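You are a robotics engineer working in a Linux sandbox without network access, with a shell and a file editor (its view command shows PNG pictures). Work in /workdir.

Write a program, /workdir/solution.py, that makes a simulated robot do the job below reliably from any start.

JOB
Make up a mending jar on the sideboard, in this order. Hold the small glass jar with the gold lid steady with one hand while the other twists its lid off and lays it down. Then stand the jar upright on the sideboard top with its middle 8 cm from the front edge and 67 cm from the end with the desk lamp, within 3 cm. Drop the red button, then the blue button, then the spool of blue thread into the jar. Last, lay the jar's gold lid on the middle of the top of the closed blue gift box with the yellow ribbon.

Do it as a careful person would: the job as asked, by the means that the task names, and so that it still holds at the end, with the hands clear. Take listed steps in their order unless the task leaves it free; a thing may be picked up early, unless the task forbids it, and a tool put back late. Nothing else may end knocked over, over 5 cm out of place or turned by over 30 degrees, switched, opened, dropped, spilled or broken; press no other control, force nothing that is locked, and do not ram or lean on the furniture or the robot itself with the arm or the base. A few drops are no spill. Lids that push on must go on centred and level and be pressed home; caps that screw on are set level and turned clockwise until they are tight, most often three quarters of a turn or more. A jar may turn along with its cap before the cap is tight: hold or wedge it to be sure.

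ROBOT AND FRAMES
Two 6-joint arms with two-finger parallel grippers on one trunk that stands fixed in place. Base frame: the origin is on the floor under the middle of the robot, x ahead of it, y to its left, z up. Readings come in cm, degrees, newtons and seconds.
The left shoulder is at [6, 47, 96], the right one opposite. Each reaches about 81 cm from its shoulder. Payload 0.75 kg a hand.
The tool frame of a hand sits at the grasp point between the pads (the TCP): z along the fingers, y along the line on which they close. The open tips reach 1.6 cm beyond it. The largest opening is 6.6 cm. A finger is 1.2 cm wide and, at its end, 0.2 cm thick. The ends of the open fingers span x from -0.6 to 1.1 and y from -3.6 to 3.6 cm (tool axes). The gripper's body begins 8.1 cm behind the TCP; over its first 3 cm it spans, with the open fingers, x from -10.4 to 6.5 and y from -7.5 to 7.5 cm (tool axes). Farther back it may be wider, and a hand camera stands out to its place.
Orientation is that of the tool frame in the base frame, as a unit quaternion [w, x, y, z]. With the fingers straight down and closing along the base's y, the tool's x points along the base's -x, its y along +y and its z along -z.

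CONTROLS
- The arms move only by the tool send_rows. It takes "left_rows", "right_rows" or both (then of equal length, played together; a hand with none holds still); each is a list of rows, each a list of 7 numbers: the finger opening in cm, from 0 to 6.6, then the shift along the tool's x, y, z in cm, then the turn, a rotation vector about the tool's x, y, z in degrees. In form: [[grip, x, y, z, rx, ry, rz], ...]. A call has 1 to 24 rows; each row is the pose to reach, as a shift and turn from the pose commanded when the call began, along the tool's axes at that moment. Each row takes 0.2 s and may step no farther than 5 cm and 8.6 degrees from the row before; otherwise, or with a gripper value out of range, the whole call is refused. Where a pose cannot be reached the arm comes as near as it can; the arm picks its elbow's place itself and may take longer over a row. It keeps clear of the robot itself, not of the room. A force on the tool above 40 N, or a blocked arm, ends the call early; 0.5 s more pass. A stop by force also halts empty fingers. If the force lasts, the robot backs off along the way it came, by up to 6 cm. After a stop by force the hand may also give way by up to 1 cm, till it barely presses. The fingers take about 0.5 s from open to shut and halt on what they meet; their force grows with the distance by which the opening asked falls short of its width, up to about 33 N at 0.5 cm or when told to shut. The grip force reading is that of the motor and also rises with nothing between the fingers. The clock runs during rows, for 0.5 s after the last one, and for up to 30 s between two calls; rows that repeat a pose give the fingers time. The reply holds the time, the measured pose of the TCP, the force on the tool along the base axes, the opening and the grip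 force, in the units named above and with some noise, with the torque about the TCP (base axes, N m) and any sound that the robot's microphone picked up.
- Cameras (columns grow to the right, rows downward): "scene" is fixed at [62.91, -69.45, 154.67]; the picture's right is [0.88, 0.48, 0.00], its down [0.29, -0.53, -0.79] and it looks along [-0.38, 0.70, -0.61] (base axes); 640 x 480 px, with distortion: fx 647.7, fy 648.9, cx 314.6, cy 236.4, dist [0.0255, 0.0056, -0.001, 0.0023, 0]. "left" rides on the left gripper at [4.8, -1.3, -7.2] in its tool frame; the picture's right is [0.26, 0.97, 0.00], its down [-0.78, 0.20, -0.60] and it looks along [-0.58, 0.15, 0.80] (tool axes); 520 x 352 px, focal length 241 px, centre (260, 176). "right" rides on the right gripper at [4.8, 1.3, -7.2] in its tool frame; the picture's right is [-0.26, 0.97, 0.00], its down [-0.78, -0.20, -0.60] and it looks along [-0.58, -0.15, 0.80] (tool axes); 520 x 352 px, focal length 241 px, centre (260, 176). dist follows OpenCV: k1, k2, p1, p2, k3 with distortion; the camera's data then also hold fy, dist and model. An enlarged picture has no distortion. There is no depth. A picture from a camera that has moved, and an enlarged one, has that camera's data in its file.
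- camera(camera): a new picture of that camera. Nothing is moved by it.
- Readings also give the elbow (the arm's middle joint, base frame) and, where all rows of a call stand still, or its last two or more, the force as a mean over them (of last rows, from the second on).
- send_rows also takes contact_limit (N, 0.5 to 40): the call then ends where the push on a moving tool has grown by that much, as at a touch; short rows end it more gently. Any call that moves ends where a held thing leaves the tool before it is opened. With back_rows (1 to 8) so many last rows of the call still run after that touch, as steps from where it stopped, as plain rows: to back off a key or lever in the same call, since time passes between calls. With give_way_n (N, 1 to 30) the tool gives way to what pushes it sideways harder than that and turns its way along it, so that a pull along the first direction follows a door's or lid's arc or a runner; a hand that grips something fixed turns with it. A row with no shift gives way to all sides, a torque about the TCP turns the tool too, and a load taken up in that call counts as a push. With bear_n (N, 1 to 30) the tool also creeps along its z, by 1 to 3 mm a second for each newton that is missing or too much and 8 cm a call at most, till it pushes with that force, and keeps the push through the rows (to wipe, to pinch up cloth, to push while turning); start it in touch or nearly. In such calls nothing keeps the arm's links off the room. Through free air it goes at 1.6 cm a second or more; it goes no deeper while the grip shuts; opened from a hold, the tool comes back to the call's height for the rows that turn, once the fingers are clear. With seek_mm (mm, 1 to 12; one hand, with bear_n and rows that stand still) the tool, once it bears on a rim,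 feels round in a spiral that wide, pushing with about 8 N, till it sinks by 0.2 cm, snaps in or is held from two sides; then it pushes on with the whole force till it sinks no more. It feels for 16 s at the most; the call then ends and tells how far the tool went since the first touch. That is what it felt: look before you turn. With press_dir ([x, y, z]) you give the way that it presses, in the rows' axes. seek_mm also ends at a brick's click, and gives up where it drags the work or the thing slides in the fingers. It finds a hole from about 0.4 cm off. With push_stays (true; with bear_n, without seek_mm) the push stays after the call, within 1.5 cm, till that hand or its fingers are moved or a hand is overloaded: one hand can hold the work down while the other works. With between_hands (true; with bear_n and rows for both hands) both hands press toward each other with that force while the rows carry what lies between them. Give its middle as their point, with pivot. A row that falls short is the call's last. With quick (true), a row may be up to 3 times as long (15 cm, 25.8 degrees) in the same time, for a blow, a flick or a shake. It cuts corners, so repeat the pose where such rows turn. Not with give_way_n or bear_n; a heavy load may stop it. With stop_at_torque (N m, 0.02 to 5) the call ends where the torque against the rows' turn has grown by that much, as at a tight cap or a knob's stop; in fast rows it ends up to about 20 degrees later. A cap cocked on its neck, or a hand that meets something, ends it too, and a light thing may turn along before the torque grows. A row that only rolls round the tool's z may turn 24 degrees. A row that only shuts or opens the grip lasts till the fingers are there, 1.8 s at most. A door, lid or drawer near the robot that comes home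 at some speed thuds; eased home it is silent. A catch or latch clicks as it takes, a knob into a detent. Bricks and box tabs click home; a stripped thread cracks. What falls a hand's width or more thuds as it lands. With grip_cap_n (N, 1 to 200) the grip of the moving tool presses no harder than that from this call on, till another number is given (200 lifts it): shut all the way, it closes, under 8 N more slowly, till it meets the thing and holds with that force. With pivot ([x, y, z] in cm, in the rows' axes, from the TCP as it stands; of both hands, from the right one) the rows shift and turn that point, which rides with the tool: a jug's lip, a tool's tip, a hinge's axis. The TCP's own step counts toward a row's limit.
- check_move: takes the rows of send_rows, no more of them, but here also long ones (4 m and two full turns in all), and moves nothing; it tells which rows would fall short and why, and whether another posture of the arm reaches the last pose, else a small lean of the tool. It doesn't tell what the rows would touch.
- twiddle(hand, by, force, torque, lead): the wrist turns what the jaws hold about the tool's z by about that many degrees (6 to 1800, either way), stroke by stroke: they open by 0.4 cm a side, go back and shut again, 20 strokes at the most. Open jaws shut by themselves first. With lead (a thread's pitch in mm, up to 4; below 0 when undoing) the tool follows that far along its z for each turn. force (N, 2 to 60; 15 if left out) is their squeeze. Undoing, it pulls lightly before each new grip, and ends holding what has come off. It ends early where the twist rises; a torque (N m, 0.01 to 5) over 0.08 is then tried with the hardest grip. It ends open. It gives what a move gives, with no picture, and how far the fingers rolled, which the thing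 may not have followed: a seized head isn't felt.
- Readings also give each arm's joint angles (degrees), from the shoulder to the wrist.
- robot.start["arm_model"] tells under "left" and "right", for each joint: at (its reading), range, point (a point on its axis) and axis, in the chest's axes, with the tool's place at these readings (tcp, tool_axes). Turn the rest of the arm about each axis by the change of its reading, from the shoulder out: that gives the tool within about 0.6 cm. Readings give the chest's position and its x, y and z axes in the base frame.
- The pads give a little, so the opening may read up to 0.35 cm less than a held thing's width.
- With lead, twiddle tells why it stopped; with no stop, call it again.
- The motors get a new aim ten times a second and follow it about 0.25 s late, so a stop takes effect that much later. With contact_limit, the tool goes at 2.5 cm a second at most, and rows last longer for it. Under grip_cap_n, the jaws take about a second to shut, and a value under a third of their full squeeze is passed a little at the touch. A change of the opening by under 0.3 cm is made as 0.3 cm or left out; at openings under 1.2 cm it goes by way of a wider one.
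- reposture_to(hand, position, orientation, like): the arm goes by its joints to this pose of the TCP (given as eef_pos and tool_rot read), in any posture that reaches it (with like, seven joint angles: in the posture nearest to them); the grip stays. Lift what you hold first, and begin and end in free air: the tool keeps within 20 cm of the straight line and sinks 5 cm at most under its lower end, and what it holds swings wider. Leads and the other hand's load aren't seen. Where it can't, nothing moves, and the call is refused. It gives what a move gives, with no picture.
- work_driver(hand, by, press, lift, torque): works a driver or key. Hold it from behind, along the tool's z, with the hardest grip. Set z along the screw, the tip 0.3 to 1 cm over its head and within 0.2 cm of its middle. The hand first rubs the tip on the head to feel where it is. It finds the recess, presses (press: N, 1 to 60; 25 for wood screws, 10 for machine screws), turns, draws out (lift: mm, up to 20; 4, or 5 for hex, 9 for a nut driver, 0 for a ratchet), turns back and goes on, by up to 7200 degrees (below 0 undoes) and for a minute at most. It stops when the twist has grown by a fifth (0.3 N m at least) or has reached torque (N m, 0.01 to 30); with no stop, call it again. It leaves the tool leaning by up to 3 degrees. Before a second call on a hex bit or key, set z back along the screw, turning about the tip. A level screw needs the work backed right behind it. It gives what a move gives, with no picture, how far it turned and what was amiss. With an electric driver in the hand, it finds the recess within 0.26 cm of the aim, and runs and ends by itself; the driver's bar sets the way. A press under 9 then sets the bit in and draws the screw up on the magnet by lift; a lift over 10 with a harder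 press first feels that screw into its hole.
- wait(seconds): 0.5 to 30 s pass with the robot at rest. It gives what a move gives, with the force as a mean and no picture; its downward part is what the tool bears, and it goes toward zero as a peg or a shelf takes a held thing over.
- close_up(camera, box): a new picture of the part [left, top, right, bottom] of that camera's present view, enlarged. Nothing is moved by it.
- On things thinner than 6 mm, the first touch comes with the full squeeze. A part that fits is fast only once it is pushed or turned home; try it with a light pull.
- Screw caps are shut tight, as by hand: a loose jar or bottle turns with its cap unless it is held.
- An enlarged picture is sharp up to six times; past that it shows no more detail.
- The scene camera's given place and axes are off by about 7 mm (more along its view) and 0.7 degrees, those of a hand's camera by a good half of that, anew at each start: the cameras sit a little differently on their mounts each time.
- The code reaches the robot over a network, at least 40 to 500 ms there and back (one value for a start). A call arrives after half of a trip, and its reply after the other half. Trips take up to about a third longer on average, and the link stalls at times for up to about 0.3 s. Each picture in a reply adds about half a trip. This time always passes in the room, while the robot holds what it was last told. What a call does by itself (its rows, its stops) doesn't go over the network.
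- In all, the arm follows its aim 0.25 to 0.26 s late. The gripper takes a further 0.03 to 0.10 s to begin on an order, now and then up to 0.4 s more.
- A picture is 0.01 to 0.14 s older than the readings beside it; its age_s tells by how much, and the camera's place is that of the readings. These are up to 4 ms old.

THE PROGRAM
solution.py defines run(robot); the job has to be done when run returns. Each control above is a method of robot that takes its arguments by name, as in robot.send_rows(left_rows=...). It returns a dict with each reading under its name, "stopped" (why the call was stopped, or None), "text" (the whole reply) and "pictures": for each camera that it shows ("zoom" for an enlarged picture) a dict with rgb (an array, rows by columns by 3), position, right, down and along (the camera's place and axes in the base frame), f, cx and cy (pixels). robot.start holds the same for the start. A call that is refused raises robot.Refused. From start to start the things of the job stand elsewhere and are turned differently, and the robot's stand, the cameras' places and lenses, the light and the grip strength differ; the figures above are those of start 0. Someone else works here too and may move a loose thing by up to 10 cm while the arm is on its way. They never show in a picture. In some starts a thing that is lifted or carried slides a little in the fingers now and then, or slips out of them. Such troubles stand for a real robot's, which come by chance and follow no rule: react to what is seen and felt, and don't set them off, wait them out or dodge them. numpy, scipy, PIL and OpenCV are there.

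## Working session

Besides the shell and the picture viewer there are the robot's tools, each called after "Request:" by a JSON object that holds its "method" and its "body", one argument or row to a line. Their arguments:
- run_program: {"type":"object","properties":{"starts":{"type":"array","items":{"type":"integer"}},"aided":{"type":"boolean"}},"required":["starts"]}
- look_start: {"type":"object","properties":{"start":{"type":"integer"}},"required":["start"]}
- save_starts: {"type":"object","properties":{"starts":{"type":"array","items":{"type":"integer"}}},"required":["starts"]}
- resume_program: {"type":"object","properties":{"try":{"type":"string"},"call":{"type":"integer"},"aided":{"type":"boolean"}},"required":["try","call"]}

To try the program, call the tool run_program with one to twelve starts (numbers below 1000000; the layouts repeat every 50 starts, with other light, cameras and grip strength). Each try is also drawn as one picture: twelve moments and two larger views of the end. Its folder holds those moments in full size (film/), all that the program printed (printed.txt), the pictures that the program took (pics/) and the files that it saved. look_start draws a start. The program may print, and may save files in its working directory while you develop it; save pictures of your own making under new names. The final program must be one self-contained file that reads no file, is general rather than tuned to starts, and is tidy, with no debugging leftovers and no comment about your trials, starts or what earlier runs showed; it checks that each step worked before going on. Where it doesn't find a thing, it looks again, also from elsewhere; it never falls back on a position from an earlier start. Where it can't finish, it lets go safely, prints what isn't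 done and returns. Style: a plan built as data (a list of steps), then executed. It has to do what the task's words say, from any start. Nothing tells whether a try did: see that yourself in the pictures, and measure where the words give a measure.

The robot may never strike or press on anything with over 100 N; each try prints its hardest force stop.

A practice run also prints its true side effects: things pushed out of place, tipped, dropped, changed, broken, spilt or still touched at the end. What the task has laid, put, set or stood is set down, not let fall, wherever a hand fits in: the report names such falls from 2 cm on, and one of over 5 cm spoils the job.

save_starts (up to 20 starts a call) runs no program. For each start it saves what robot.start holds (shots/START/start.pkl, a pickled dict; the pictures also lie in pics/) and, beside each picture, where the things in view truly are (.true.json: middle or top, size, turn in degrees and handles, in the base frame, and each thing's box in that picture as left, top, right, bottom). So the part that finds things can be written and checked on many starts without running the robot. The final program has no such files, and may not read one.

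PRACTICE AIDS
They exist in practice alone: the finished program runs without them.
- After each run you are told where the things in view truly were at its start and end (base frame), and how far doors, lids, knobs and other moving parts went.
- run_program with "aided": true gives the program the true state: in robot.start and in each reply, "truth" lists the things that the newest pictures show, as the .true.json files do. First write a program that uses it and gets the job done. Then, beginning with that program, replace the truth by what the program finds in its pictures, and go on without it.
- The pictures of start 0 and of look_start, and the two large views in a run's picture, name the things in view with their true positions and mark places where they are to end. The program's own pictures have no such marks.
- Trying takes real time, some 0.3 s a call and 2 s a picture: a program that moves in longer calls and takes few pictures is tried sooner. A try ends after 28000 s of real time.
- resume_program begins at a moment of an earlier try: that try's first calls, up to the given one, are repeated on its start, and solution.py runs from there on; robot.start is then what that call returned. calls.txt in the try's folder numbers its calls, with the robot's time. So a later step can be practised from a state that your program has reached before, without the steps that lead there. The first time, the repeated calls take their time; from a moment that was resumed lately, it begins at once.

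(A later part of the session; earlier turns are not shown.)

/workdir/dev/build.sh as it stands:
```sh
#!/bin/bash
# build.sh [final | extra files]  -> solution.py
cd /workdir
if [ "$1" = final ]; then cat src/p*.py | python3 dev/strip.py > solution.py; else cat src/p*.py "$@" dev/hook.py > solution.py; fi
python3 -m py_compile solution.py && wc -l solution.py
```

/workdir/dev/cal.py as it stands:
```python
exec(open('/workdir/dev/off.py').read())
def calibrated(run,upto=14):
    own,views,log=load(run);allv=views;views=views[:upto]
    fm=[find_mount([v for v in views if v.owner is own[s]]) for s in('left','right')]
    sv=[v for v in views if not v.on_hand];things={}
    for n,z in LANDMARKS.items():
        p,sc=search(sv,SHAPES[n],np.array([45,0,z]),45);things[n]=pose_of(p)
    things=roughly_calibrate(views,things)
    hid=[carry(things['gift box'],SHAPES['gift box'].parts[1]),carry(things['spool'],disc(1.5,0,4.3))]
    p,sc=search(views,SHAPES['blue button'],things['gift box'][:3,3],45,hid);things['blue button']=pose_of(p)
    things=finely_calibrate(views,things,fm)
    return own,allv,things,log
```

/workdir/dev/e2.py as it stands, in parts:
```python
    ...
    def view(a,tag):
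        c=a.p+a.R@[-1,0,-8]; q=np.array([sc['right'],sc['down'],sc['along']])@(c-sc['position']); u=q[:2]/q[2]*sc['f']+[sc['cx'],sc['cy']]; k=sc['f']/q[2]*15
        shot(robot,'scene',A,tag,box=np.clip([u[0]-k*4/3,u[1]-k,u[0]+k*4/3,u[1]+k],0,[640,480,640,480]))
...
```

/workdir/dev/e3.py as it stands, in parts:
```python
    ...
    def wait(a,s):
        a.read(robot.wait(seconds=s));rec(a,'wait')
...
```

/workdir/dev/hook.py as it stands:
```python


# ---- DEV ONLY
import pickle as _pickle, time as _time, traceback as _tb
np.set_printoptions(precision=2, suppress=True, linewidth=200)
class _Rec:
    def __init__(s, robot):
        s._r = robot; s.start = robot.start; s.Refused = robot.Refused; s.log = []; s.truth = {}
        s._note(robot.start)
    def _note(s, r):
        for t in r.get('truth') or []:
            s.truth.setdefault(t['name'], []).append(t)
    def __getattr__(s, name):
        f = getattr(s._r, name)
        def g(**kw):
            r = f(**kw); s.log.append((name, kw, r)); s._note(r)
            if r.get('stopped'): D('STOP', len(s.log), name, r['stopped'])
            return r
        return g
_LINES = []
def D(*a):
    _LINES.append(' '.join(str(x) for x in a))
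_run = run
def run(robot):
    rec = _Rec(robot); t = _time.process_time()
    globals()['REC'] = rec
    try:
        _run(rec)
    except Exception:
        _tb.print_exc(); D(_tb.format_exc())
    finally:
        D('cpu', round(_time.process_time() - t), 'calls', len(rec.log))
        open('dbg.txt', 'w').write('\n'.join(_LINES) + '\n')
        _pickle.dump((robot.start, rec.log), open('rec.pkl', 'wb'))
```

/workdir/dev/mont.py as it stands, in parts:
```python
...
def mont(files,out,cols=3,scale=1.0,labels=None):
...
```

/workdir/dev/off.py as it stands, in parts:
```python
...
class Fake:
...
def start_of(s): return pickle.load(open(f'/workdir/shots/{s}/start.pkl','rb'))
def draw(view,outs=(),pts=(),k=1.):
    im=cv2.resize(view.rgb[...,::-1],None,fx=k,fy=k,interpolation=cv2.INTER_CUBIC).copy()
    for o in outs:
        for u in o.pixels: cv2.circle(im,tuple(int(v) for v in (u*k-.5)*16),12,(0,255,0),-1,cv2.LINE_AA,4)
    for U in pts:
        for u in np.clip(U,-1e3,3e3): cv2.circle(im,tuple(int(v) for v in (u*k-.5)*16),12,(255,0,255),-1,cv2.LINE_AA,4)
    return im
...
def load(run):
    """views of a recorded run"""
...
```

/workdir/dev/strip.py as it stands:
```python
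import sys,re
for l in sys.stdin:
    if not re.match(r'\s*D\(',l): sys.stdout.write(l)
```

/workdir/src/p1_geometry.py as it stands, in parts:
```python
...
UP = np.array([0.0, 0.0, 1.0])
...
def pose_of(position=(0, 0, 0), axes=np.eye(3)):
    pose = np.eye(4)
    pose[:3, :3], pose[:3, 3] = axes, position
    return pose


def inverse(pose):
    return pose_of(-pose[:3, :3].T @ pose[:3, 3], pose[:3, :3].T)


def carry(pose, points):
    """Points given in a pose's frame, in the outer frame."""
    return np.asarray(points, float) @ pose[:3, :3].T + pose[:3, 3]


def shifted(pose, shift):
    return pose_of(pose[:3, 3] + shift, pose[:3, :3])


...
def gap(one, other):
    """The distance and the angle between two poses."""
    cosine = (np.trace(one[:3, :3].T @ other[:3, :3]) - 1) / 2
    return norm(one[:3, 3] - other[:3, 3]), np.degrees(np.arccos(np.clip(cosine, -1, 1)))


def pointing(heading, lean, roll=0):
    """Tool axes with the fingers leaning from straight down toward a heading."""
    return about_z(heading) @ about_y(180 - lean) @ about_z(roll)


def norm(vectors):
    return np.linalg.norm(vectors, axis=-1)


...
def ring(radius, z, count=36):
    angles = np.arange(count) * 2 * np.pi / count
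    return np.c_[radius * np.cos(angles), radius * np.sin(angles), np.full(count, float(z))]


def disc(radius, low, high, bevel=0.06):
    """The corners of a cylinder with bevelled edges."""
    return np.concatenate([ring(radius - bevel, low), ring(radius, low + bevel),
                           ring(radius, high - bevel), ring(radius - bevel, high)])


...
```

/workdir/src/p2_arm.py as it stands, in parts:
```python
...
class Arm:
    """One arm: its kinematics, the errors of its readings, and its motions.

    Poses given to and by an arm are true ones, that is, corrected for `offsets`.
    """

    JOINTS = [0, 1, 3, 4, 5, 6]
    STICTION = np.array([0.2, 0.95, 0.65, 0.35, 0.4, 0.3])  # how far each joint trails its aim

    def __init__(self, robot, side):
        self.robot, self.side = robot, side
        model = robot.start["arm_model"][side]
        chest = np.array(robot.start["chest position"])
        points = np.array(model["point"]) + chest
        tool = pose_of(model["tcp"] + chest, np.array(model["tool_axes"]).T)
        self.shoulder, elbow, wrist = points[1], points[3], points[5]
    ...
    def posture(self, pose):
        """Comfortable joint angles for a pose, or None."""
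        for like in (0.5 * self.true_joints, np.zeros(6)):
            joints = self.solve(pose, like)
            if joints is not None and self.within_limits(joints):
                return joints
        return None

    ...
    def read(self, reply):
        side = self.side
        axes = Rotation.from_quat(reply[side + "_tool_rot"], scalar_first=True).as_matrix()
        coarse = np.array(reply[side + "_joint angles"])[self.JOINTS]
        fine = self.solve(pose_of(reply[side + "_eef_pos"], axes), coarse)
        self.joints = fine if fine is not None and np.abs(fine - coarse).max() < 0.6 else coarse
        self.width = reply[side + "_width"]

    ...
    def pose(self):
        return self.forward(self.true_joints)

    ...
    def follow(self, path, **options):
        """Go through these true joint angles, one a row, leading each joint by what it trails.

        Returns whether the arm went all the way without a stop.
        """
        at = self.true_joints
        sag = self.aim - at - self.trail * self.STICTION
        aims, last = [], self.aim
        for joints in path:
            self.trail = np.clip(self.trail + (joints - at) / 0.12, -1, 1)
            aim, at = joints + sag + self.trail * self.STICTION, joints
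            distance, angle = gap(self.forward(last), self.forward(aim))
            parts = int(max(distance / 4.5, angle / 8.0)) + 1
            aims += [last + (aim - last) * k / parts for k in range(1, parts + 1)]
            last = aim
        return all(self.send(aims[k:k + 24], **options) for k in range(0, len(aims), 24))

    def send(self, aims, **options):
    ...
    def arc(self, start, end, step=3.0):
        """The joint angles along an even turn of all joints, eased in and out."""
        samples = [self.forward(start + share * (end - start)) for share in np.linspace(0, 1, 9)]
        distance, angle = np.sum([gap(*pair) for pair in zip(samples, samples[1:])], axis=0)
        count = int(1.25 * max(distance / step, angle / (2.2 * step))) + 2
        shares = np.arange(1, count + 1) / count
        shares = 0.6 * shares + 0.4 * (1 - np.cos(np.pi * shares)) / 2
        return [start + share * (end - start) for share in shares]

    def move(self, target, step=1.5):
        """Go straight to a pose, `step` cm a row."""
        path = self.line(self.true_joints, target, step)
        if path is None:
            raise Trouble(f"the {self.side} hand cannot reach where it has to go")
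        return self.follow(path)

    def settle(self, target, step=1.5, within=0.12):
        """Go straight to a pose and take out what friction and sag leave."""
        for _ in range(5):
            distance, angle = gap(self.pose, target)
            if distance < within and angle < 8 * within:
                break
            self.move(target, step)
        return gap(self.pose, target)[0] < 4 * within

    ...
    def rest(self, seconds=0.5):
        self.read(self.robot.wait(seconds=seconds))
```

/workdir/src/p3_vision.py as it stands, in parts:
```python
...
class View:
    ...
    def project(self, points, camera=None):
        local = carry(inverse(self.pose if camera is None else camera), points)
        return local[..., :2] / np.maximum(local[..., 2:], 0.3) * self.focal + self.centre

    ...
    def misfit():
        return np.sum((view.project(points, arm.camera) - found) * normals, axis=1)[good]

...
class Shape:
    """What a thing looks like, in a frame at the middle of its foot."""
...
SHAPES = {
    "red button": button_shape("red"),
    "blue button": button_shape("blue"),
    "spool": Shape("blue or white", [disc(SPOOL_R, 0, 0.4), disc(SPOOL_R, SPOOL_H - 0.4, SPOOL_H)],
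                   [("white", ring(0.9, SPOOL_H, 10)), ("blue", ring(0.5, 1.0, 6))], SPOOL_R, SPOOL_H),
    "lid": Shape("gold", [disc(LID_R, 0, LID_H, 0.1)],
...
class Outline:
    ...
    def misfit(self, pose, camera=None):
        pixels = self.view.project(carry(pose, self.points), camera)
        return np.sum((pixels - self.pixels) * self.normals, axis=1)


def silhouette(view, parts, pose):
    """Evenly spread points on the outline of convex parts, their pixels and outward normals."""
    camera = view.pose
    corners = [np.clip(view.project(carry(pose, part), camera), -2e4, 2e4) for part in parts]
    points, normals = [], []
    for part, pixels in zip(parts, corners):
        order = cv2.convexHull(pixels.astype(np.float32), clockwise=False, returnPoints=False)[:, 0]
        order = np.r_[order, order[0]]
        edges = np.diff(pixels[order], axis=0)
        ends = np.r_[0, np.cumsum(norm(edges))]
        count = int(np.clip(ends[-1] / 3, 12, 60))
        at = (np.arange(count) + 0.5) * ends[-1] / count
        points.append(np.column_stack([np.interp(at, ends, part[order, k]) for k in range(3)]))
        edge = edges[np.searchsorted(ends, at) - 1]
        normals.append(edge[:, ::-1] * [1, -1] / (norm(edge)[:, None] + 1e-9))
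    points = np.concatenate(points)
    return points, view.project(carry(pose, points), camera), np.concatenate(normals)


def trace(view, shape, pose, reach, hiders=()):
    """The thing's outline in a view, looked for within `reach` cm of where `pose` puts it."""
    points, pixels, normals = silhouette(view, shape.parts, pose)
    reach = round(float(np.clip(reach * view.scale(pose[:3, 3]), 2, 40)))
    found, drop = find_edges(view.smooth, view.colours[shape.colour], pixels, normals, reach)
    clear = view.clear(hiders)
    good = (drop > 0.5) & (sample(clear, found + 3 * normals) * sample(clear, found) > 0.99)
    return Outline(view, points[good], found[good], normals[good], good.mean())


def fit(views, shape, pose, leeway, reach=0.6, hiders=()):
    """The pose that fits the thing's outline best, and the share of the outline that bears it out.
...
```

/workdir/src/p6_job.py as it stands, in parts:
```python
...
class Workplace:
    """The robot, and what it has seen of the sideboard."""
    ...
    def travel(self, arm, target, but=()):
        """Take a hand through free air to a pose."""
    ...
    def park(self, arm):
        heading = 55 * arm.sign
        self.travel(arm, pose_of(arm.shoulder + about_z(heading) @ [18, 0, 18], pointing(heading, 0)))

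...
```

View /workdir/dev/m1.png

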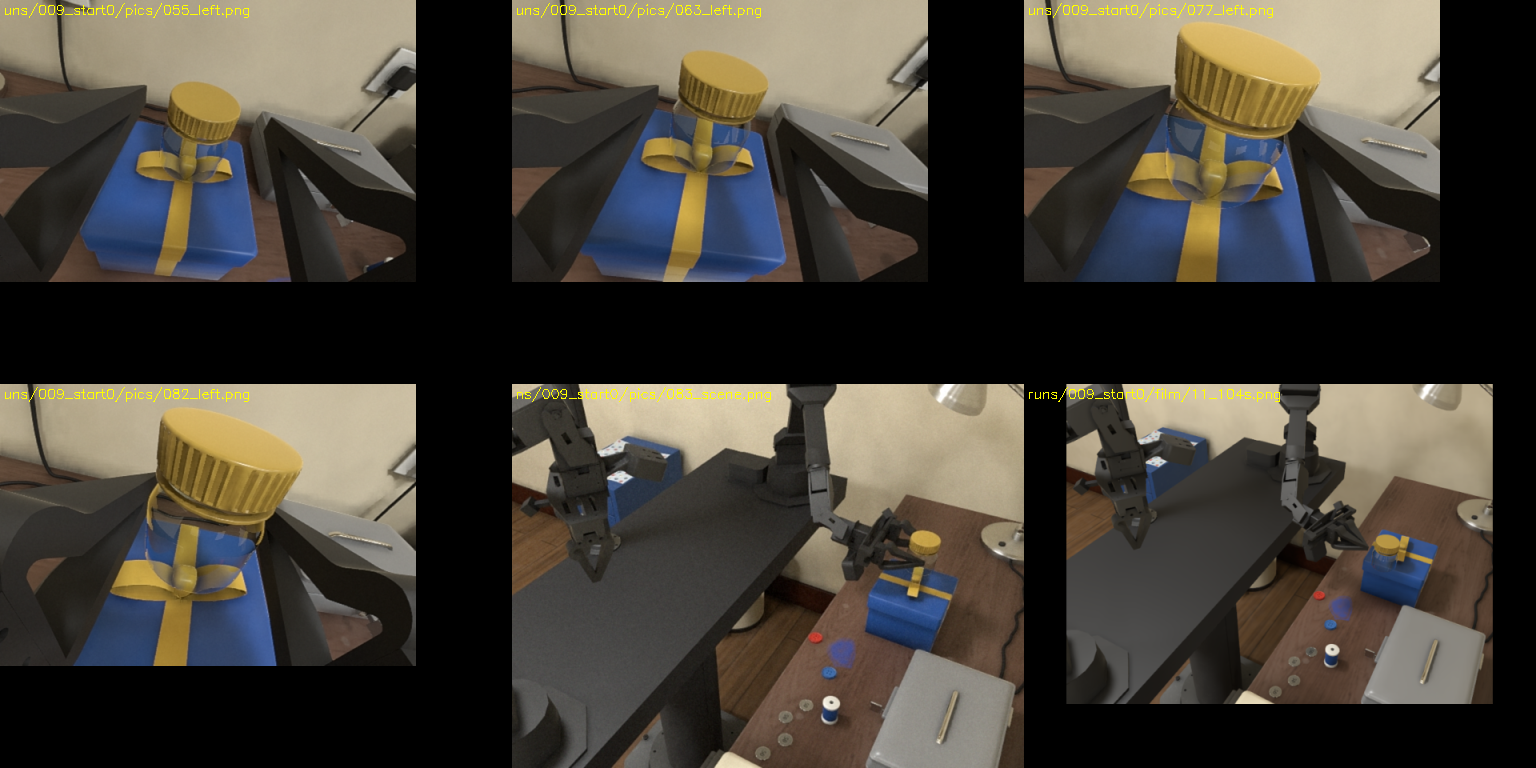

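```bash
cd /workdir; python3 - <<'E'
import pickle,numpy as np
st,log=pickle.load(open('runs/009_start0/rec.pkl','rb'))
for i,(n,kw,r) in enumerate(log):
    if i<56: continue
    t=[(t['name'][-3:],t.get('centre'),t.get('tilt')) for t in r.get('truth') or [] if 'honey' in t['name']]
    print(i+1,n,len(kw.get('left_rows',[])),r.get('left_eef_pos'),r.get('left_width'),r.get('left_gripper_force'),r.get('left_force'),t)
print(np.round(log[-1][1]['left_rows'],1))
E
grep -i -E "slip|trouble|moved" -r runs/009_start0/*.txt | head; ls runs/009_start0
```

```text
57 send_rows 4 [48.59, 13.31, 93.52] 6.59 0.1 [-8.6, 11.4, 4.4] [('jar', [50.0, 13.0, 95.5], 0), ('lid', [50.0, 13.0, 98.2], 0)]
58 send_rows 1 [48.66, 13.65, 93.54] 6.59 0.1 [-3.0, 5.7, -2.8] [('jar', [50.0, 13.0, 95.5], 0), ('lid', [50.0, 13.0, 98.2], 0)]
59 send_rows 1 [48.69, 13.2, 93.75] 6.59 0.0 [0.4, -2.7, -10.2] [('jar', [50.0, 13.0, 95.5], 0), ('lid', [50.0, 13.0, 98.2], 0)]
60 send_rows 1 [48.7, 13.53, 93.83] 6.59 0.1 [0.5, 1.6, -9.1] [('jar', [50.0, 13.0, 95.5], 0), ('lid', [50.0, 13.0, 98.2], 0)]
61 send_rows 1 [48.71, 13.33, 94.06] 6.59 0.0 [1.6, -2.2, -5.9] [('jar', [50.0, 13.0, 95.5], 0), ('lid', [50.0, 13.0, 98.2], 0)]
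62 wait 0 [48.7, 13.3, 94.1] 6.59 0.1 [1.1, -2.5, -4.9] [('jar', [50.0, 13.0, 95.5], 0), ('lid', [50.0, 13.0, 98.2], 0)]
63 camera 0 None None None None [('jar', [50.0, 13.0, 95.5], 0), ('lid', [50.0, 13.0, 98.2], 0)]
64 send_rows 2 [48.69, 13.17, 94.1] 5.36 32.8 [4.5, -8.1, -0.3] [('jar', [50.0, 12.7, 95.5], 0), ('lid', [50.0, 12.7, 98.2], 0)]
65 send_rows 5 [48.63, 13.31, 96.44] 5.36 32.7 [-1.4, 1.6, -11.4] [('jar', [50.0, 12.9, 97.7], 1), ('lid', [50.0, 12.9, 100.5], 1)]
66 wait 0 [48.66, 13.29, 96.5] 5.36 33.1 [-0.7, -0.8, -11.6] [('jar', [50.0, 12.9, 97.8], 1), ('lid', [50.0, 12.9, 100.6], 1)]
67 camera 0 None None None None [('jar', [50.0, 12.9, 97.8], 1), ('lid', [50.0, 12.9, 100.6], 1)]
68 camera 0 None None None None [('jar', [50.0, 12.9, 97.8], 1), ('lid', [50.0, 12.8, 100.6], 1)]
69 send_rows 12 [42.85, 0.39, 97.42] 0.0 25.7 [-1.4, 2.1, -0.3] [('jar', [47.6, 6.5, 93.2], 2), ('lid', [47.6, 6.6, 96.0], 2)]
[[  0.   -2.    2.3  -0.9  -2.8  -1.    2.1]
 [  0.   -2.2   4.5  -1.8  -5.5  -0.9   2.5]
 [  0.   -2.5   6.7  -2.7  -8.1  -1.    2.8]
 [  0.   -2.8   8.8  -3.7 -10.7  -1.1   3.1]
 [  0.   -3.1  10.9  -4.6 -13.2  -1.2   3.4]
 [  0.   -3.4  13.   -5.6 -15.8  -1.3   3.7]
 [  0.   -3.6  15.2  -6.5 -18.4  -1.4   4. ]
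 [  0.   -3.9  17.3  -7.5 -20.9  -1.5   4.2]
 [  0.   -4.2  19.4  -8.4 -23.5  -1.5   4.5]
 [  0.   -4.5  21.5  -9.4 -26.1  -1.6   4.8]
 [  0.   -4.8  23.6 -10.3 -28.6  -1.8   4.9]
 [  0.   -5.1  25.7 -11.2 -31.   -2.2   4.9]]
runs/009_start0/dbg.txt:    raise Trouble(f"the {arm.side} hand was stopped on its way")
runs/009_start0/dbg.txt:<run_path>.Trouble: the left hand was stopped on its way
runs/009_start0/printed.txt:    raise Trouble(f"the {arm.side} hand was stopped on its way")
runs/009_start0/printed.txt:<run_path>.Trouble: the left hand was stopped on its way
calls.txt
dbg.txt
film
film.png
pics
printed.txt
rec.pkl
solution.py
```

```bash
cd /workdir; cat > dev/t7.py <<'E'
exec(open('/workdir/dev/cal.py').read())
own,views,things,log=calibrated('009_start0')
ims=[]
for v in views[14:18]:
    P=things['lid']
    if v is views[17]: P=shifted(P,2.3*UP)
    P,s=fit([v],SHAPES['lid'],P,(1,1,1,0,0,0),1.)
    o=trace(v,SHAPES['lid'],P,.1);print(v.call,P[:3,3],s,carry(inverse(v.tool),P[:3,3]),np.abs(o.misfit(P)).mean())
    im=draw(v,[o],[silhouette(v,SHAPES['lid'].parts,P)[1],v.project(carry(P,np.r_[ring(2.8,-5.1),ring(2.8,-1)]))],2.2)
    ims.append(im[0:620,330:930])
mont(ims[1:],'dev/m1.png',3,1)
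E
python3 dev/t7.py
```

```text
44 [48.65 13.5  97.45] 0.65 [-2.28  0.08  5.13] 1.0887137619595624
51 [49.06 13.49 97.35] 0.7333333333333334 [ 0.2  -0.08  4.14] 0.32872166082228305
63 [48.36 13.33 97.41] 0.3833333333333333 [ 2.21 -0.06 -0.53] 1.319311860830846
67 [49.09 13.34 99.61] 0.6833333333333333 [2.11 0.03 0.17] 0.574403746671311
```

View /workdir/dev/m1.png

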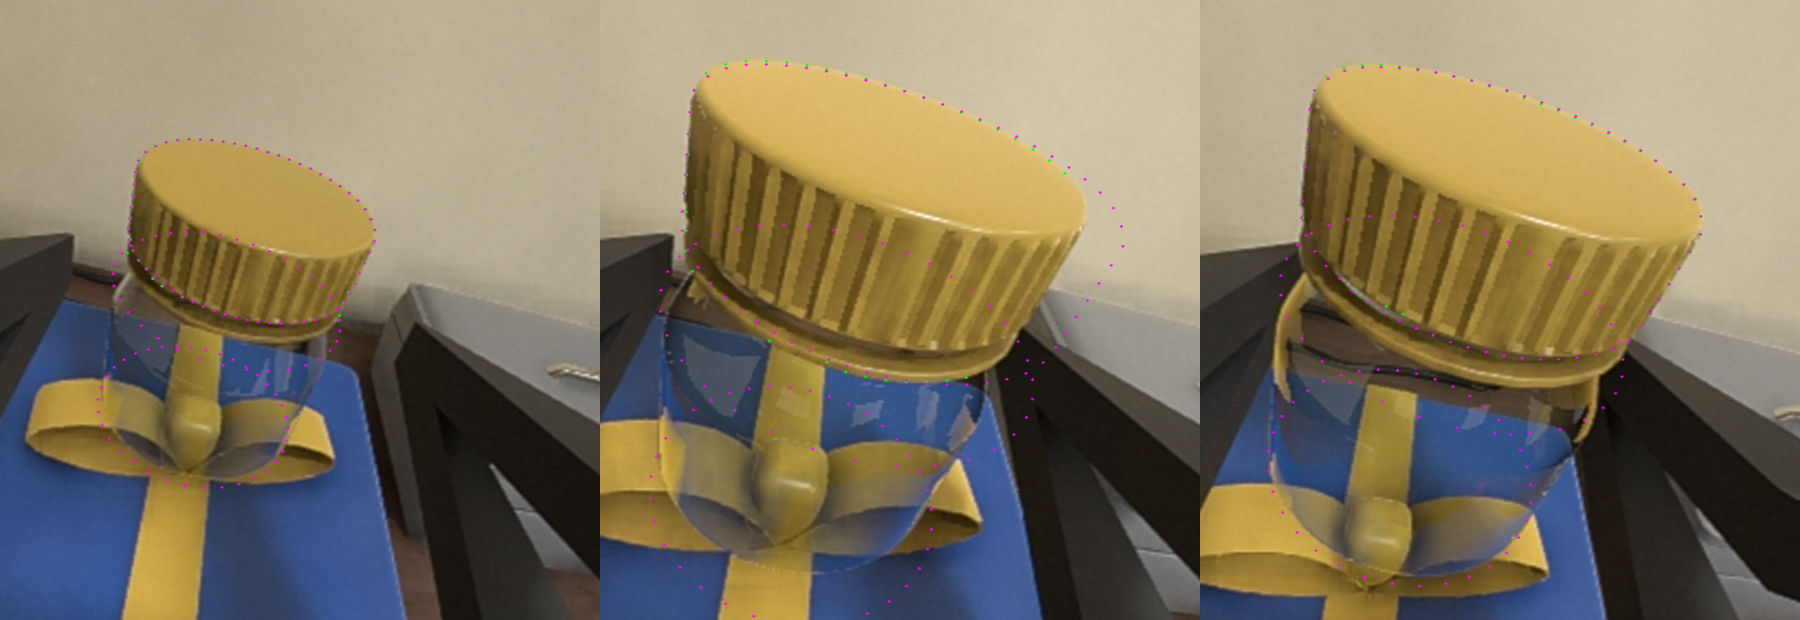

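```bash
cd /workdir; cat > dev/e7.py <<'E'


def run(robot):
    L = Arm(robot, 'left') if 'left' in robot.start.get('pictures', {}) and 'arm_model' in robot.start else None
    D(robot.start.keys(), robot.start.get('pictures', {}).keys())
    def T(r): D(r['time_s'], r['left_eef_pos'], r['left_width'], r['left_gripper_force'], [(t.get('centre'), t.get('tilt')) for t in r.get('truth') or [] if t['name'] == 'small honey jar'], r['stopped'])
    T(robot.wait(seconds=10))
    for i in range(8):
        r = robot.send_rows(left_rows=[[0, 0, .4 * k, 0, 0, 0, 0] for k in range(1, 6)]); T(r)
        if r['stopped']: break
E
dev/build.sh dev/e7.py
```

```text
1034 solution.py
```

Request:
{"method": "resume_program", "body": {
  "try": "009_start0",
  "call": 68,
  "aided": true
}}

```text
start 0: the program ran to its end; ended at 117 s after 3 calls; force stops 0; side effects: jar small tipped; jar small was dropped, not set down; picture: runs/010_start0/film.png
truly, at the start (base frame, cm): small honey jar middle [50.0, 13.0, 95.5], turned -90.0 degrees; coat button middle [35.6, -0.2, 80.2], turned 148.0 degrees; jar small top [50.0, 13.0, 92.7], turned -90.0 degrees; coat button middle [41.6, -7.3, 80.2], turned 0.0 degrees; thread spool middle [45.6, -16.4, 82.1], turned 152.0 degrees; small honey jar lid middle [50.0, 13.0, 98.2], turned -90.0 degrees; gift box lid middle [50.0, 13.0, 89.7], turned -90.0 degrees; fifty pence till key middle [46.0, -46.4, 93.4], slid to -0.0 (shut 0.0, open 0.4); one pound fifty till key middle [46.0, -52.0, 93.4], slid to -0.0 (shut 0.0, open 0.4); twenty pence till key middle [46.0, -40.8, 93.4], slid to -0.0 (shut 0.0, open 0.4); clear till key middle [46.0, -57.6, 93.4], slid to -0.0 (shut 0.0, open 0.4); cash till key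 middle [46.0, -63.2, 93.4], slid to -0.0 (shut 0.0, open 0.4); shop till middle [53.0, -52.0, 90.2], turned -90.0 degrees; till drawer middle [47.6, -52.0, 83.2], slid to 0.0 (shut 0.0, open 15.0); gift box middle [50.0, 13.0, 84.8], turned -90.0 degrees; coin middle [39.0, -28.0, 80.1], turned -90.0 degrees
truly, at the end (base frame, cm): small honey jar middle [31.1, 11.2, 80.9], turned 69.0 degrees; sideboard top top [54.8, -4.0, 80.0], turned -90.0 degrees; coat button middle [35.6, -0.2, 80.2], turned 148.0 degrees; jar small top [32.6, 10.3, 83.1], turned 69.0 degrees; coat button middle [41.6, -7.3, 80.2], turned 0.0 degrees; thread spool middle [45.6, -16.4, 82.1], turned 152.0 degrees; small honey jar lid middle [29.7, 12.0, 78.7], turned 69.0 degrees; gift box lid middle [49.8, 14.1, 89.7], turned -93.0 degrees; gift box middle [49.8, 13.9, 84.8], turned -93.0 degrees; cash box key middle [53.9, -13.1, 83.6], turned to 0.0 degrees (shut 0.0, open 90.0); cash box lid middle [62.8, -13.0, 87.6], turned to -0.0 degrees (shut 0.0, open 105.0); cash box middle [63.0, -13.0, 82.6], turned -90.0 degrees; desk lamp cord middle [71.3, 25.8, 81.9]; coin middle [41.0, -16.0, 80.1], turned -90.0 degrees; coin middle [39.0, -20.0, 80.1], turned -90.0 degrees; desk lamp plug middle [74.8, 37.0, 100.0], turned -90.0 degrees
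truly, parts that move: fifty pence till key slides from 0 (shut) to 4 (open) mm: -0 at the start, -0 to -0 on the way, -0 at the end; one pound fifty till key slides from 0 (shut) to 4 (open) mm: -0 at the start, -0 to -0 on the way, -0 at the end; twenty pence till key slides from 0 (shut) to 4 (open) mm: -0 at the start, -0 to -0 on the way, -0 at the end; clear till key slides from 0 (shut) to 4 (open) mm: -0 at the start, -0 to -0 on the way, -0 at the end; cash till key slides from 0 (shut) to 4 (open) mm: -0 at the start, -0 to -0 on the way, -0 at the end; till drawer slides from 0 (shut) to 150 (open) mm: 0 at the start, 0 to 0 on the way, 0 at the end; cash box key turns from 0 (shut) to 90 (open) degrees: 0 at the start, 0 to 0 on the way, 0 at the end; cash box lid turns from 0 (shut) to 105 (open) degrees: -0 at the start, -0 to -0 on the way, -0 at the end
```

```bash
cd /workdir; cat $(ls -d runs/* | tail -1)/dbg.txt
```

```text
dict_keys(['stopped', 'text', 'time_s', 'left_eef_pos', 'left_tool_rot', 'left_force', 'left_ft_torque', 'left_width', 'left_gripper_force', 'left_joint angles', 'left_elbow', 'right_eef_pos', 'right_tool_rot', 'right_force', 'right_ft_torque', 'right_width', 'right_gripper_force', 'right_joint angles', 'right_elbow', 'chest position', 'chest axes', 'taken', 'truth', 'pictures', 'arm_model']) dict_keys(['scene'])
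112.3 [48.67, 13.12, 96.95] 5.36 32.8 [([50.0, 12.7, 98.3], 1)] None
114.0 [48.62, 11.31, 98.66] 5.36 33.0 [([49.9, 11.0, 100.0], 1)] None
STOP 3 send_rows stopped in row 5 (left hand): the held thing left the tool; the commanded pose is now the measured one
116.5 [48.71, 9.23, 99.03] 0.0 25.1 [([33.4, 10.4, 82.7], 115)] stopped in row 5 (left hand): the held thing left the tool; the commanded pose is now the measured one
cpu 0 calls 3
```

```bash
cd /workdir; cat > dev/e8.py <<'E'


def run(robot):
    w = Workplace(robot); rng = np.random.default_rng(0); data = []
    for arm in (w.left, w.right):
        out = (arm.pose[:3, 3] - arm.shoulder) * [1, 1, 0]
        arm.move(shifted(arm.pose, out * (16 / norm(out) - 1) + UP), 3); w.park(arm)
    for arm, P in ((w.left, pose_of((38, 2, 106), pointing(-55, 45))), (w.right, pose_of((32, -12, 106), pointing(53, 10)))):
        w.travel(arm, P)
        for i in range(40):
            size = [.1, .3, 1, 3][i % 4]; n = [1, 1, 3, 5][i % 4]
            base = arm.posture(P)
            step = rng.choice([-1, 1], 6) * (size + 2 * arm.STICTION * (i % 3 > 0))
            if np.abs(arm.aim + step - base).max() > 5: step = np.where(np.abs(arm.aim + step - base) > 5, -step, step)
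            a0, q0 = arm.aim.copy(), arm.joints.copy()
            arm.send([a0 + step * k / n for k in range(1, n + 1)]); q1 = arm.joints.copy()
            arm.rest(); q2 = arm.joints.copy()
            if i % 5 == 0: arm.rest(3)
            data.append((arm.side, size, a0, q0, arm.aim.copy(), q1, q2, arm.joints.copy()))
        w.park(arm)
    _pickle.dump(data, open('data.pkl', 'wb'))
E
dev/build.sh dev/e8.py
```

```text
1045 solution.py
```

Request:
{"method": "run_program", "body": {
  "starts": [0,13],
  "aided": true
}}

```text
start 0: the program ran to its end; ended at 271 s after 184 calls; force stops 0; side effects: none; picture: runs/011_start0/film.png
truly, at the start (base frame, cm): small honey jar middle [50.0, 13.0, 95.5], turned -90.0 degrees; coat button middle [35.6, -0.2, 80.2], turned 148.0 degrees; jar small top [50.0, 13.0, 92.7], turned -90.0 degrees; coat button middle [41.6, -7.3, 80.2], turned 0.0 degrees; thread spool middle [45.6, -16.4, 82.1], turned 152.0 degrees; small honey jar lid middle [50.0, 13.0, 98.2], turned -90.0 degrees; gift box lid middle [50.0, 13.0, 89.7], turned -90.0 degrees; fifty pence till key middle [46.0, -46.4, 93.4], slid to -0.0 (shut 0.0, open 0.4); one pound fifty till key middle [46.0, -52.0, 93.4], slid to -0.0 (shut 0.0, open 0.4); twenty pence till key middle [46.0, -40.8, 93.4], slid to -0.0 (shut 0.0, open 0.4); clear till key middle [46.0, -57.6, 93.4], slid to -0.0 (shut 0.0, open 0.4); cash till key middle [46.0, -63.2, 93.4], slid to -0.0 (shut 0.0, open 0.4); shop till middle [53.0, -52.0, 90.2], turned -90.0 degrees; till drawer middle [47.6, -52.0, 83.2], slid to 0.0 (shut 0.0, open 15.0); gift box middle [50.0, 13.0, 84.8], turned -90.0 degrees; coin middle [39.0, -28.0, 80.1], turned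 -90.0 degrees
truly, at the end (base frame, cm): small honey jar middle [50.0, 13.0, 95.5], turned -90.0 degrees; sideboard top top [54.8, -4.0, 80.0], turned -90.0 degrees; coat button middle [35.6, -0.2, 80.2], turned 148.0 degrees; jar small top [50.0, 13.0, 92.7], turned -90.0 degrees; coat button middle [41.6, -7.3, 80.2], turned 0.0 degrees; thread spool middle [45.6, -16.4, 82.1], turned 152.0 degrees; small honey jar lid middle [50.0, 13.0, 98.2], turned -90.0 degrees; gift box lid middle [50.0, 13.0, 89.7], turned -90.0 degrees; twenty pence till key middle [46.0, -40.8, 93.4], slid to -0.0 (shut 0.0, open 0.4); fifty pence till key middle [46.0, -46.4, 93.4], slid to -0.0 (shut 0.0, open 0.4); one pound fifty till key middle [46.0, -52.0, 93.4], slid to -0.0 (shut 0.0, open 0.4); coin middle [39.0, -28.0, 80.1], turned -90.0 degrees; coin middle [39.0, -20.0, 80.1], turned -90.0 degrees; coin middle [41.0, -24.0, 80.1], turned -90.0 degrees
truly, parts that move: fifty pence till key slides from 0 (shut) to 4 (open) mm: -0 at the start, -0 to -0 on the way, -0 at the end; one pound fifty till key slides from 0 (shut) to 4 (open) mm: -0 at the start, -0 to -0 on the way, -0 at the end; twenty pence till key slides from 0 (shut) to 4 (open) mm: -0 at the start, -0 to -0 on the way, -0 at the end; clear till key slides from 0 (shut) to 4 (open) mm: -0 at the start, -0 to -0 on the way, -0 at the end; cash till key slides from 0 (shut) to 4 (open) mm: -0 at the start, -0 to -0 on the way, -0 at the end; till drawer slides from 0 (shut) to 150 (open) mm: 0 at the start, 0 to 0 on the way, 0 at the end; cash box key turns from 0 (shut) to 90 (open) degrees: 0 at the start, 0 to 0 on the way, 0 at the end; cash box lid turns from 0 (shut) to 105 (open) degrees: -0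 at the start, -0 to -0 on the way, -0 at the end

start 13: the program ran to its end; ended at 262 s after 184 calls; force stops 0; side effects: none; picture: runs/011_start13/film.png
truly, at the start (base frame, cm): small honey jar middle [40.0, 8.0, 95.5], turned -90.0 degrees; sideboard top top [44.8, -9.0, 80.0], turned -90.0 degrees; coat button middle [51.2, 3.9, 80.2], turned -180.0 degrees; jar small top [40.0, 8.0, 92.7], turned -90.0 degrees; coat button middle [36.1, -13.2, 80.2], turned 41.0 degrees; thread spool middle [26.0, -13.6, 82.1], turned 66.0 degrees; small honey jar lid middle [40.0, 8.0, 98.2], turned -90.0 degrees; gift box lid middle [40.0, 8.0, 89.7], turned -90.0 degrees; gift box middle [40.0, 8.0, 84.8], turned -90.0 degrees; cash box key middle [43.9, -18.1, 83.6], turned to 0.0 degrees (shut 0.0, open 90.0); coin middle [31.0, -21.0, 80.1], turned -90.0 degrees; coin middle [29.0, -25.0, 80.1], turned -90.0 degrees; cash box lid middle [52.7, -18.0, 87.6], turned to -0.0 degrees (shut 0.0, open 105.0); coin middle [31.0, -29.0, 80.1], turned -90.0 degrees; twenty pence till key middle [36.0, -45.8, 93.4], slid to -0.0 (shut 0.0, open 0.4); coin middle [29.0, -33.0, 80.1], turned -90.0 degrees
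truly, at the end (base frame, cm): small honey jar middle [39.9, 8.4, 95.5], turned -95.0 degrees; sideboard top top [44.8, -9.0, 80.0], turned -90.0 degrees; coat button middle [51.2, 3.9, 80.2], turned -180.0 degrees; jar small top [39.9, 8.4, 92.7], turned -95.0 degrees; coat button middle [36.1, -13.2, 80.2], turned 41.0 degrees; thread spool middle [26.0, -13.6, 82.1], turned 66.0 degrees; small honey jar lid middle [39.9, 8.4, 98.2], turned -95.0 degrees; gift box lid middle [40.0, 8.1, 89.7], turned -90.0 degrees; twenty pence till key middle [36.0, -45.8, 93.4], slid to -0.0 (shut 0.0, open 0.4); fifty pence till key middle [36.0, -51.4, 93.4], slid to -0.0 (shut 0.0, open 0.4); coin middle [29.0, -33.0, 80.1], turned -90.0 degrees; coin middle [29.0, -25.0, 80.1], turned -90.0 degrees; coin middle [31.0, -29.0, 80.1], turned -90.0 degrees; one pound fifty till key middle [36.0, -57.0, 93.4], slid to -0.0 (shut 0.0, open 0.4); coin middle [31.0, -21.0, 80.1], turned -90.0 degrees; cash box key middle [43.9, -18.1, 83.6], turned to 0.0 degrees (shut 0.0, open 90.0)
truly, parts that move: cash box key turns from 0 (shut) to 90 (open) degrees: 0 at the start, 0 to 0 on the way, 0 at the end; cash box lid turns from 0 (shut) to 105 (open) degrees: -0 at the start, -0 to -0 on the way, -0 at the end; twenty pence till key slides from 0 (shut) to 4 (open) mm: -0 at the start, -0 to -0 on the way, -0 at the end; fifty pence till key slides from 0 (shut) to 4 (open) mm: -0 at the start, -0 to -0 on the way, -0 at the end; one pound fifty till key slides from 0 (shut) to 4 (open) mm: -0 at the start, -0 to -0 on the way, -0 at the end; clear till key slides from 0 (shut) to 4 (open) mm: -0 at the start, -0 to -0 on the way, -0 at the end
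```

```bash
cd /workdir; cat > dev/t8.py <<'E'
import pickle,sys,numpy as np
np.set_printoptions(precision=2,suppress=True,linewidth=200)
for run in sys.argv[1:]:
  d=pickle.load(open(f'runs/{run}/data.pkl','rb'))
  for side in('left','right'):
    r=[x for x in d if x[0]==side];a0,q0,a1,q1,q2,q3=[np.array([x[k] for x in r]) for k in range(2,8)]
    mv=q1-q0;e=a1-q1;print(run,side)
    for j in range(6):
        s=''
        for lo,hi in((.05,.3),(.3,1.2),(1.2,9)):
            for sg in(1,-1):
                m=(sg*mv[:,j]>lo)&(sg*mv[:,j]<=hi)
                s+=f' {e[m,j].mean():5.2f}~{e[m,j].std():.2f}({m.sum():2d})' if m.any() else ' '*15
        m=np.abs(mv[:,j])>.3;sg=np.sign(mv[:,j]);l=m&(np.arange(len(m))%5==0)
        print(j,s,'creep .5s %.2f 3s %.2f'%((sg*(q2-q1)[:,j])[m].mean(),(sg*(q3-q2)[:,j])[l].mean()))
E
python3 dev/t8.py $(ls runs | tail -2)
```

```text
011_start0 left
0   0.34~0.03( 2) -0.15~0.00( 1)  0.16~0.15( 9) -0.07~0.15(10)  0.20~0.08( 6) -0.07~0.14( 7) creep .5s 0.04 3s 0.04
1   0.08~0.86( 6) -1.36~0.24( 2)  0.74~0.18( 4) -1.68~0.12( 4)  0.60~0.12( 7) -1.73~0.16( 8) creep .5s 0.04 3s 0.08
2   0.32~0.47( 2)                 0.36~0.30( 6) -0.64~0.34( 5)  0.38~0.25(11) -0.51~0.23(11) creep .5s 0.07 3s 0.11
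3  -0.04~0.22( 3) -0.23~0.00( 1) -0.01~0.44( 8) -0.20~0.26( 5) -0.08~0.29(11) -0.10~0.29(10) creep .5s 0.05 3s -0.03
4                 -0.53~0.34( 6) -0.05~0.44( 6) -0.44~0.29( 6) -0.06~0.29(10) -0.48~0.25( 8) creep .5s 0.05 3s 0.05
5   0.56~0.14( 2)  0.21~0.30( 5)  0.22~0.41( 9) -0.32~0.25( 6)  0.11~0.38( 9)  0.14~0.34( 8) creep .5s -0.01 3s -0.02
011_start0 right
0   0.12~0.04( 2) -0.44~0.06( 3) -0.08~0.12( 5) -0.37~0.09(12) -0.13~0.09( 8) -0.41~0.11( 7) creep .5s 0.04 3s 0.07
1  -0.25~0.48( 5) -1.80~0.40( 2) -0.01~0.06( 2) -2.05~0.22( 5)  0.16~0.07( 9) -2.00~0.18( 6) creep .5s 0.05 3s 0.11
2   0.14~0.52( 2) -0.19~0.47( 4)  0.33~0.22( 8) -0.37~0.04( 2)  0.36~0.15(12) -0.50~0.19(10) creep .5s 0.06 3s 0.15
3   0.54~0.17( 2)  0.66~0.00( 1)  0.75~0.06( 8)  0.46~0.11( 8)  0.83~0.10( 9)  0.41~0.13( 9) creep .5s 0.06 3s -0.01
4                 -0.34~0.00( 1)  0.08~0.26( 7) -0.35~0.26(10)  0.12~0.14( 9) -0.40~0.11( 8) creep .5s 0.06 3s 0.02
5   0.10~0.16( 4) -0.40~0.41( 3) -0.04~0.17( 8) -0.48~0.16(11) -0.08~0.18( 8) -0.29~0.19( 4) creep .5s 0.03 3s -0.04
011_start13 left
0   0.25~0.00( 1) -0.21~0.09( 4)  0.18~0.13( 8) -0.15~0.09(10)  0.12~0.09( 8) -0.15~0.13( 6) creep .5s 0.03 3s 0.04
1   0.89~0.06( 3) -1.47~0.04( 2)  0.96~0.04( 3) -1.34~0.27( 6)  0.88~0.12( 8) -1.31~0.16( 8) creep .5s 0.07 3s 0.07
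2  -0.33~0.00( 1) -0.29~0.23( 2)  0.39~0.18( 8) -0.71~0.20( 5)  0.04~0.20(10) -0.70~0.19(10) creep .5s 0.12 3s 0.19
3   0.05~0.33( 4) -0.21~0.18( 3)  0.09~0.40(10) -0.23~0.24( 6)  0.08~0.31( 7) -0.15~0.22( 8) creep .5s 0.03 3s 0.04
4  -0.23~0.22( 3) -0.33~0.14( 2)  0.22~0.32( 9) -0.47~0.23( 9)  0.15~0.18( 8) -0.41~0.12( 7) creep .5s 0.06 3s 0.00
5   0.33~0.19( 4) -0.14~0.24( 4)  0.37~0.22( 5) -0.22~0.55( 5) -0.03~0.36(10) -0.08~0.25(10) creep .5s 0.08 3s -0.05
011_start13 right
0   0.32~0.15( 4) -0.07~0.12( 4)  0.13~0.10( 7) -0.10~0.08( 8)  0.20~0.07( 7)  0.00~0.11( 8) creep .5s 0.04 3s 0.05
1   0.61~0.60( 7) -0.96~0.61( 4)  0.73~0.13( 4) -1.25~0.19( 4)  0.89~0.16( 9) -1.16~0.17( 8) creep .5s 0.04 3s 0.03
2                 -0.41~0.37( 2)  0.24~0.23( 5) -0.72~0.25( 7)  0.09~0.27(11) -0.59~0.30(11) creep .5s 0.10 3s 0.11
3  -0.39~0.00( 1) -0.25~0.18( 2)  0.10~0.20( 6) -0.22~0.10( 8)  0.11~0.11(10) -0.24~0.13( 8) creep .5s 0.06 3s -0.02
4   0.09~0.00( 1) -0.01~0.27( 3)  0.17~0.18( 7) -0.12~0.23( 9)  0.35~0.22(10) -0.14~0.23( 7) creep .5s 0.04 3s 0.06
5   0.27~0.16( 4) -0.18~0.28( 3)  0.09~0.15( 5) -0.05~0.25( 8)  0.20~0.16( 9) -0.13~0.20( 8) creep .5s 0.01 3s 0.02
```

```bash
cd /workdir; cat > dev/t9.py <<'E'
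exec(open('/workdir/dev/off.py').read())
for run in sys.argv[1:]:
  d=pickle.load(open(f'runs/{run}/data.pkl','rb'))
  for side in('left','right'):
    A=Arm(Fake(start_of(0)),side)
    r=[x for x in d if x[0]==side];a0,q0,a1,q1,q2,q3=[np.array([x[k] for x in r]) for k in range(2,8)]
    e=a1-q1;mv=q1-q0;print(run,side)
    for j in (0,3,4,5):
        X=np.c_[np.sign(mv[:,j]),np.ones(len(e)),a1-a1.mean(0),a1-a0]
        m=np.abs(mv[:,j])>.1
        c=np.linalg.lstsq(X[m],e[m,j],rcond=None)[0];print(j,c[:2],c[2:8],c[8:],np.std(X[m]@c-e[m,j]).round(2))
    if side=='left':
        print(np.c_[a1-a0,e][:14])
E
python3 dev/t9.py 011_start0
```

```text
011_start0 left
0 [0.08 0.06] [-0.07  0.05  0.01 -0.03 -0.01 -0.04] [ 0.07 -0.    0.03  0.01  0.    0.02] 0.09
3 [-0.   -0.09] [ 0.13 -0.1  -0.02  0.06  0.05  0.03] [-0.04  0.   -0.04  0.03 -0.01  0.01] 0.26
4 [ 0.13 -0.3 ] [ 0.06  0.    0.05  0.01 -0.07  0.11] [-0.03  0.02 -0.02 -0.06  0.11 -0.09] 0.19
5 [-0.05  0.11] [-0.15  0.12  0.04 -0.08 -0.04 -0.02] [ 0.08 -0.03  0.01  0.07 -0.02  0.08] 0.31
[[ 0.1   0.1   0.1  -0.1  -0.1  -0.1   0.38  0.53 -0.31 -0.32 -0.19  0.35]
 [-0.7  -2.2  -1.6   1.    1.1   0.9  -0.01 -1.6  -0.03  0.06 -0.69  0.14]
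 [ 1.4   2.9   2.3   1.7   1.8   1.6   0.17  1.03  0.15  0.27 -0.06 -0.07]
 [ 3.    3.   -3.   -3.   -3.   -3.    0.16  0.65 -0.87 -0.32 -0.34  0.29]
 [-0.5  -2.    1.4  -0.8   0.9   0.7  -0.36 -1.38 -0.01  0.47  0.29 -0.65]
 [ 0.7  -2.2  -1.6   1.   -1.1   0.9  -0.21 -1.92 -0.77  0.58 -0.22 -0.26]
 [-1.   -1.   -1.   -1.   -1.   -1.   -0.3  -1.68 -0.79  0.17 -0.27 -0.44]
 [-3.4   4.9   4.3   3.7   3.8   3.6   0.1   0.38  0.38 -0.53  0.1   0.79]
 [-0.5  -2.    1.4  -0.8  -0.9   0.7   0.09 -1.64  0.4  -0.51 -0.28  0.59]
 [ 0.3   0.3  -0.3   0.3   0.3   0.3   0.39 -1.3  -0.15 -0.32  0.19  0.7 ]
 [ 1.4  -2.9   2.3  -1.7   1.8  -1.6   0.15 -1.39 -0.11 -0.03  0.43 -0.38]
 [ 3.4   4.9  -4.3   3.7  -3.8  -3.6   0.12  0.55 -0.56  0.11 -0.55  0.01]
 [-0.1  -0.1   0.1   0.1  -0.1   0.1  -0.02  0.44 -0.37  0.33 -0.47 -0.1 ]
 [ 0.7  -2.2   1.6  -1.   -1.1  -0.9   0.18 -1.84  0.04 -0.19  0.    0.09]]
011_start0 right
0 [ 0.17 -0.24] [ 0.01  0.02 -0.01  0.01  0.    0.02] [-0.02 -0.01  0.01 -0.01 -0.01 -0.01] 0.08
3 [0.06 0.61] [ 0.   -0.02 -0.    0.02  0.01  0.01] [ 0.01  0.01 -0.01  0.04  0.    0.  ] 0.08
4 [ 0.26 -0.14] [ 0.03 -0.01  0.03  0.02  0.01 -0.03] [-0.03  0.02  0.04 -0.03  0.02 -0.02] 0.14
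5 [ 0.2  -0.23] [-0.01 -0.   -0.06 -0.    0.02  0.03] [ 0.01  0.02  0.   -0.   -0.01  0.01] 0.17
```

```bash
cd /workdir; python3 - <<'E'
p=open('src/p2_arm.py').read()
p=p.replace("[0.2, 0.95, 0.65, 0.35, 0.4, 0.3]","[0.1, 0.95, 0.35, 0.08, 0.17, 0.08]").replace("(joints - at) / 0.12","(joints - at) / 0.05")
p=p.replace('''        for _ in range(5):
            distance, angle = gap(self.pose, target)
            if distance < within and angle < 8 * within:
                break
            self.move(target, step)
''','''        for attempt in range(6):
            distance, angle = gap(self.pose, target)
            if distance < within and angle < 1:
                break
            keep_axes = attempt > 0 and angle < 1
            self.move(pose_of(target[:3, 3], self.pose[:3, :3]) if keep_axes else target, step)
            D('   settle', attempt, self.pose[:3, 3] - target[:3, 3], gap(self.pose, target)[1].round(1))
''')
p=p.replace("shares = 0.6 * shares + 0.4 * (1 - np.cos(np.pi * shares)) / 2","shares = 0.4 * shares + 0.6 * (1 - np.cos(np.pi * shares)) / 2").replace("int(1.25 * max","int(1.35 * max")
open('src/p2_arm.py','w').write(p)
p=open('src/p3_vision.py').read()
a=p.index("def silhouette");b=p.index("def trace")
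p=p[:a]+'''def silhouette(view, parts, pose):
    """Evenly spread points on the joint outline of convex parts, their pixels and outward normals."""
    camera = view.pose
    corners = [np.clip(view.project(carry(pose, part), camera), -2e4, 2e4) for part in parts]
    orders = [cv2.convexHull(pixels.astype(np.float32), returnPoints=False)[:, 0] for pixels in corners]
    hulls = [pixels[order].astype(np.float32) for pixels, order in zip(corners, orders)]
    found = []
    for part, order, hull in zip(parts, orders, hulls):
        edges = np.roll(hull, -1, axis=0) - hull
        ends = np.r_[0, np.cumsum(norm(edges))]
        count = int(np.clip(ends[-1] / 3, 12, 60))
        at = (np.arange(count) + 0.5) * ends[-1] / count
        points = np.column_stack([np.interp(at, ends, part[np.r_[order, order[0]], k]) for k in range(3)])
        edge = edges[np.searchsorted(ends, at) - 1]
        pixels = view.project(carry(pose, points), camera)
        free = [all(other is hull or cv2.pointPolygonTest(other, pixel, False) < 0 for other in hulls)
                for pixel in pixels]
        found.append(np.c_[points, pixels, edge[:, ::-1] * [1, -1] / (norm(edge)[:, None] + 1e-9)][free])
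    return np.split(np.concatenate(found), [3, 5], axis=1)


'''+p[b:]
open('src/p3_vision.py','w').write(p)
E
cat > dev/t7.py <<'E'
exec(open('/workdir/dev/cal.py').read())
own,views,things,log=calibrated('009_start0')
V=views[14:18];P=[pose_of((49.06,13.49,97.35))]*3+[pose_of((49.09,13.34,99.61))]
def parts(g): return [disc(g[0],0,1.6,g[1]),disc(g[2],g[3],g[3]+.3,.08)]
g=np.array([2.6,.1,2.55,-.55]);x=np.zeros(12)
for reach in(.3,.2,.1,.05):
    obs=[trace(v,Shape('gold',parts(g),[],0,0),shifted(p,x[3*i:3*i+3]),reach) for i,(v,p) in enumerate(zip(V,P))]
    def res(z):
        out=[]
        for i,(o,p) in enumerate(zip(obs,P)):
            U=[o.view.project(carry(shifted(p,z[4+3*i:7+3*i]),q)) for q in parts(z[:4])]
            S=[((u[None]-o.pixels[:,None])*o.normals[:,None]).sum(-1).max(1) for u in U]
            out.append(np.where(o.points[:,2]<-.01,S[1],S[0]))
        return np.r_[np.concatenate(out),z[4:]/.1,(z[0]-2.6)/.02]
    r=least_squares(res,np.r_[g,x],loss='cauchy');g,x=r.x[:4],r.x[4:];print(g,x,np.median(np.abs(r.fun)))
mont([draw(v,[o],[silhouette(v,parts(g),shifted(p,x[3*i:3*i+3]))[1]],2.2)[0:420,400:930] for i,(v,o,p) in enumerate(zip(V,obs,P))][1:],'dev/m1.png',3,1)
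E
python3 dev/t7.py
```

```text
[ 2.6   0.09  2.57 -0.49] [-0.   -0.02 -0.05 -0.01 -0.02 -0.   -0.04 -0.03 -0.06  0.01 -0.    0.01] 0.2757303805001697
[ 2.6   0.1   2.57 -0.49] [-0.   -0.02 -0.05 -0.01 -0.02  0.   -0.04 -0.03 -0.06  0.01 -0.    0.01] 0.26034919485079194
[ 2.6   0.1   2.57 -0.49] [-0.   -0.02 -0.05 -0.02 -0.02  0.   -0.04 -0.03 -0.06  0.01 -0.    0.01] 0.2718289956141511
[ 2.6   0.1   2.57 -0.49] [-0.   -0.02 -0.05 -0.02 -0.02  0.   -0.04 -0.03 -0.06  0.01 -0.01  0.01] 0.26419316628280576
```

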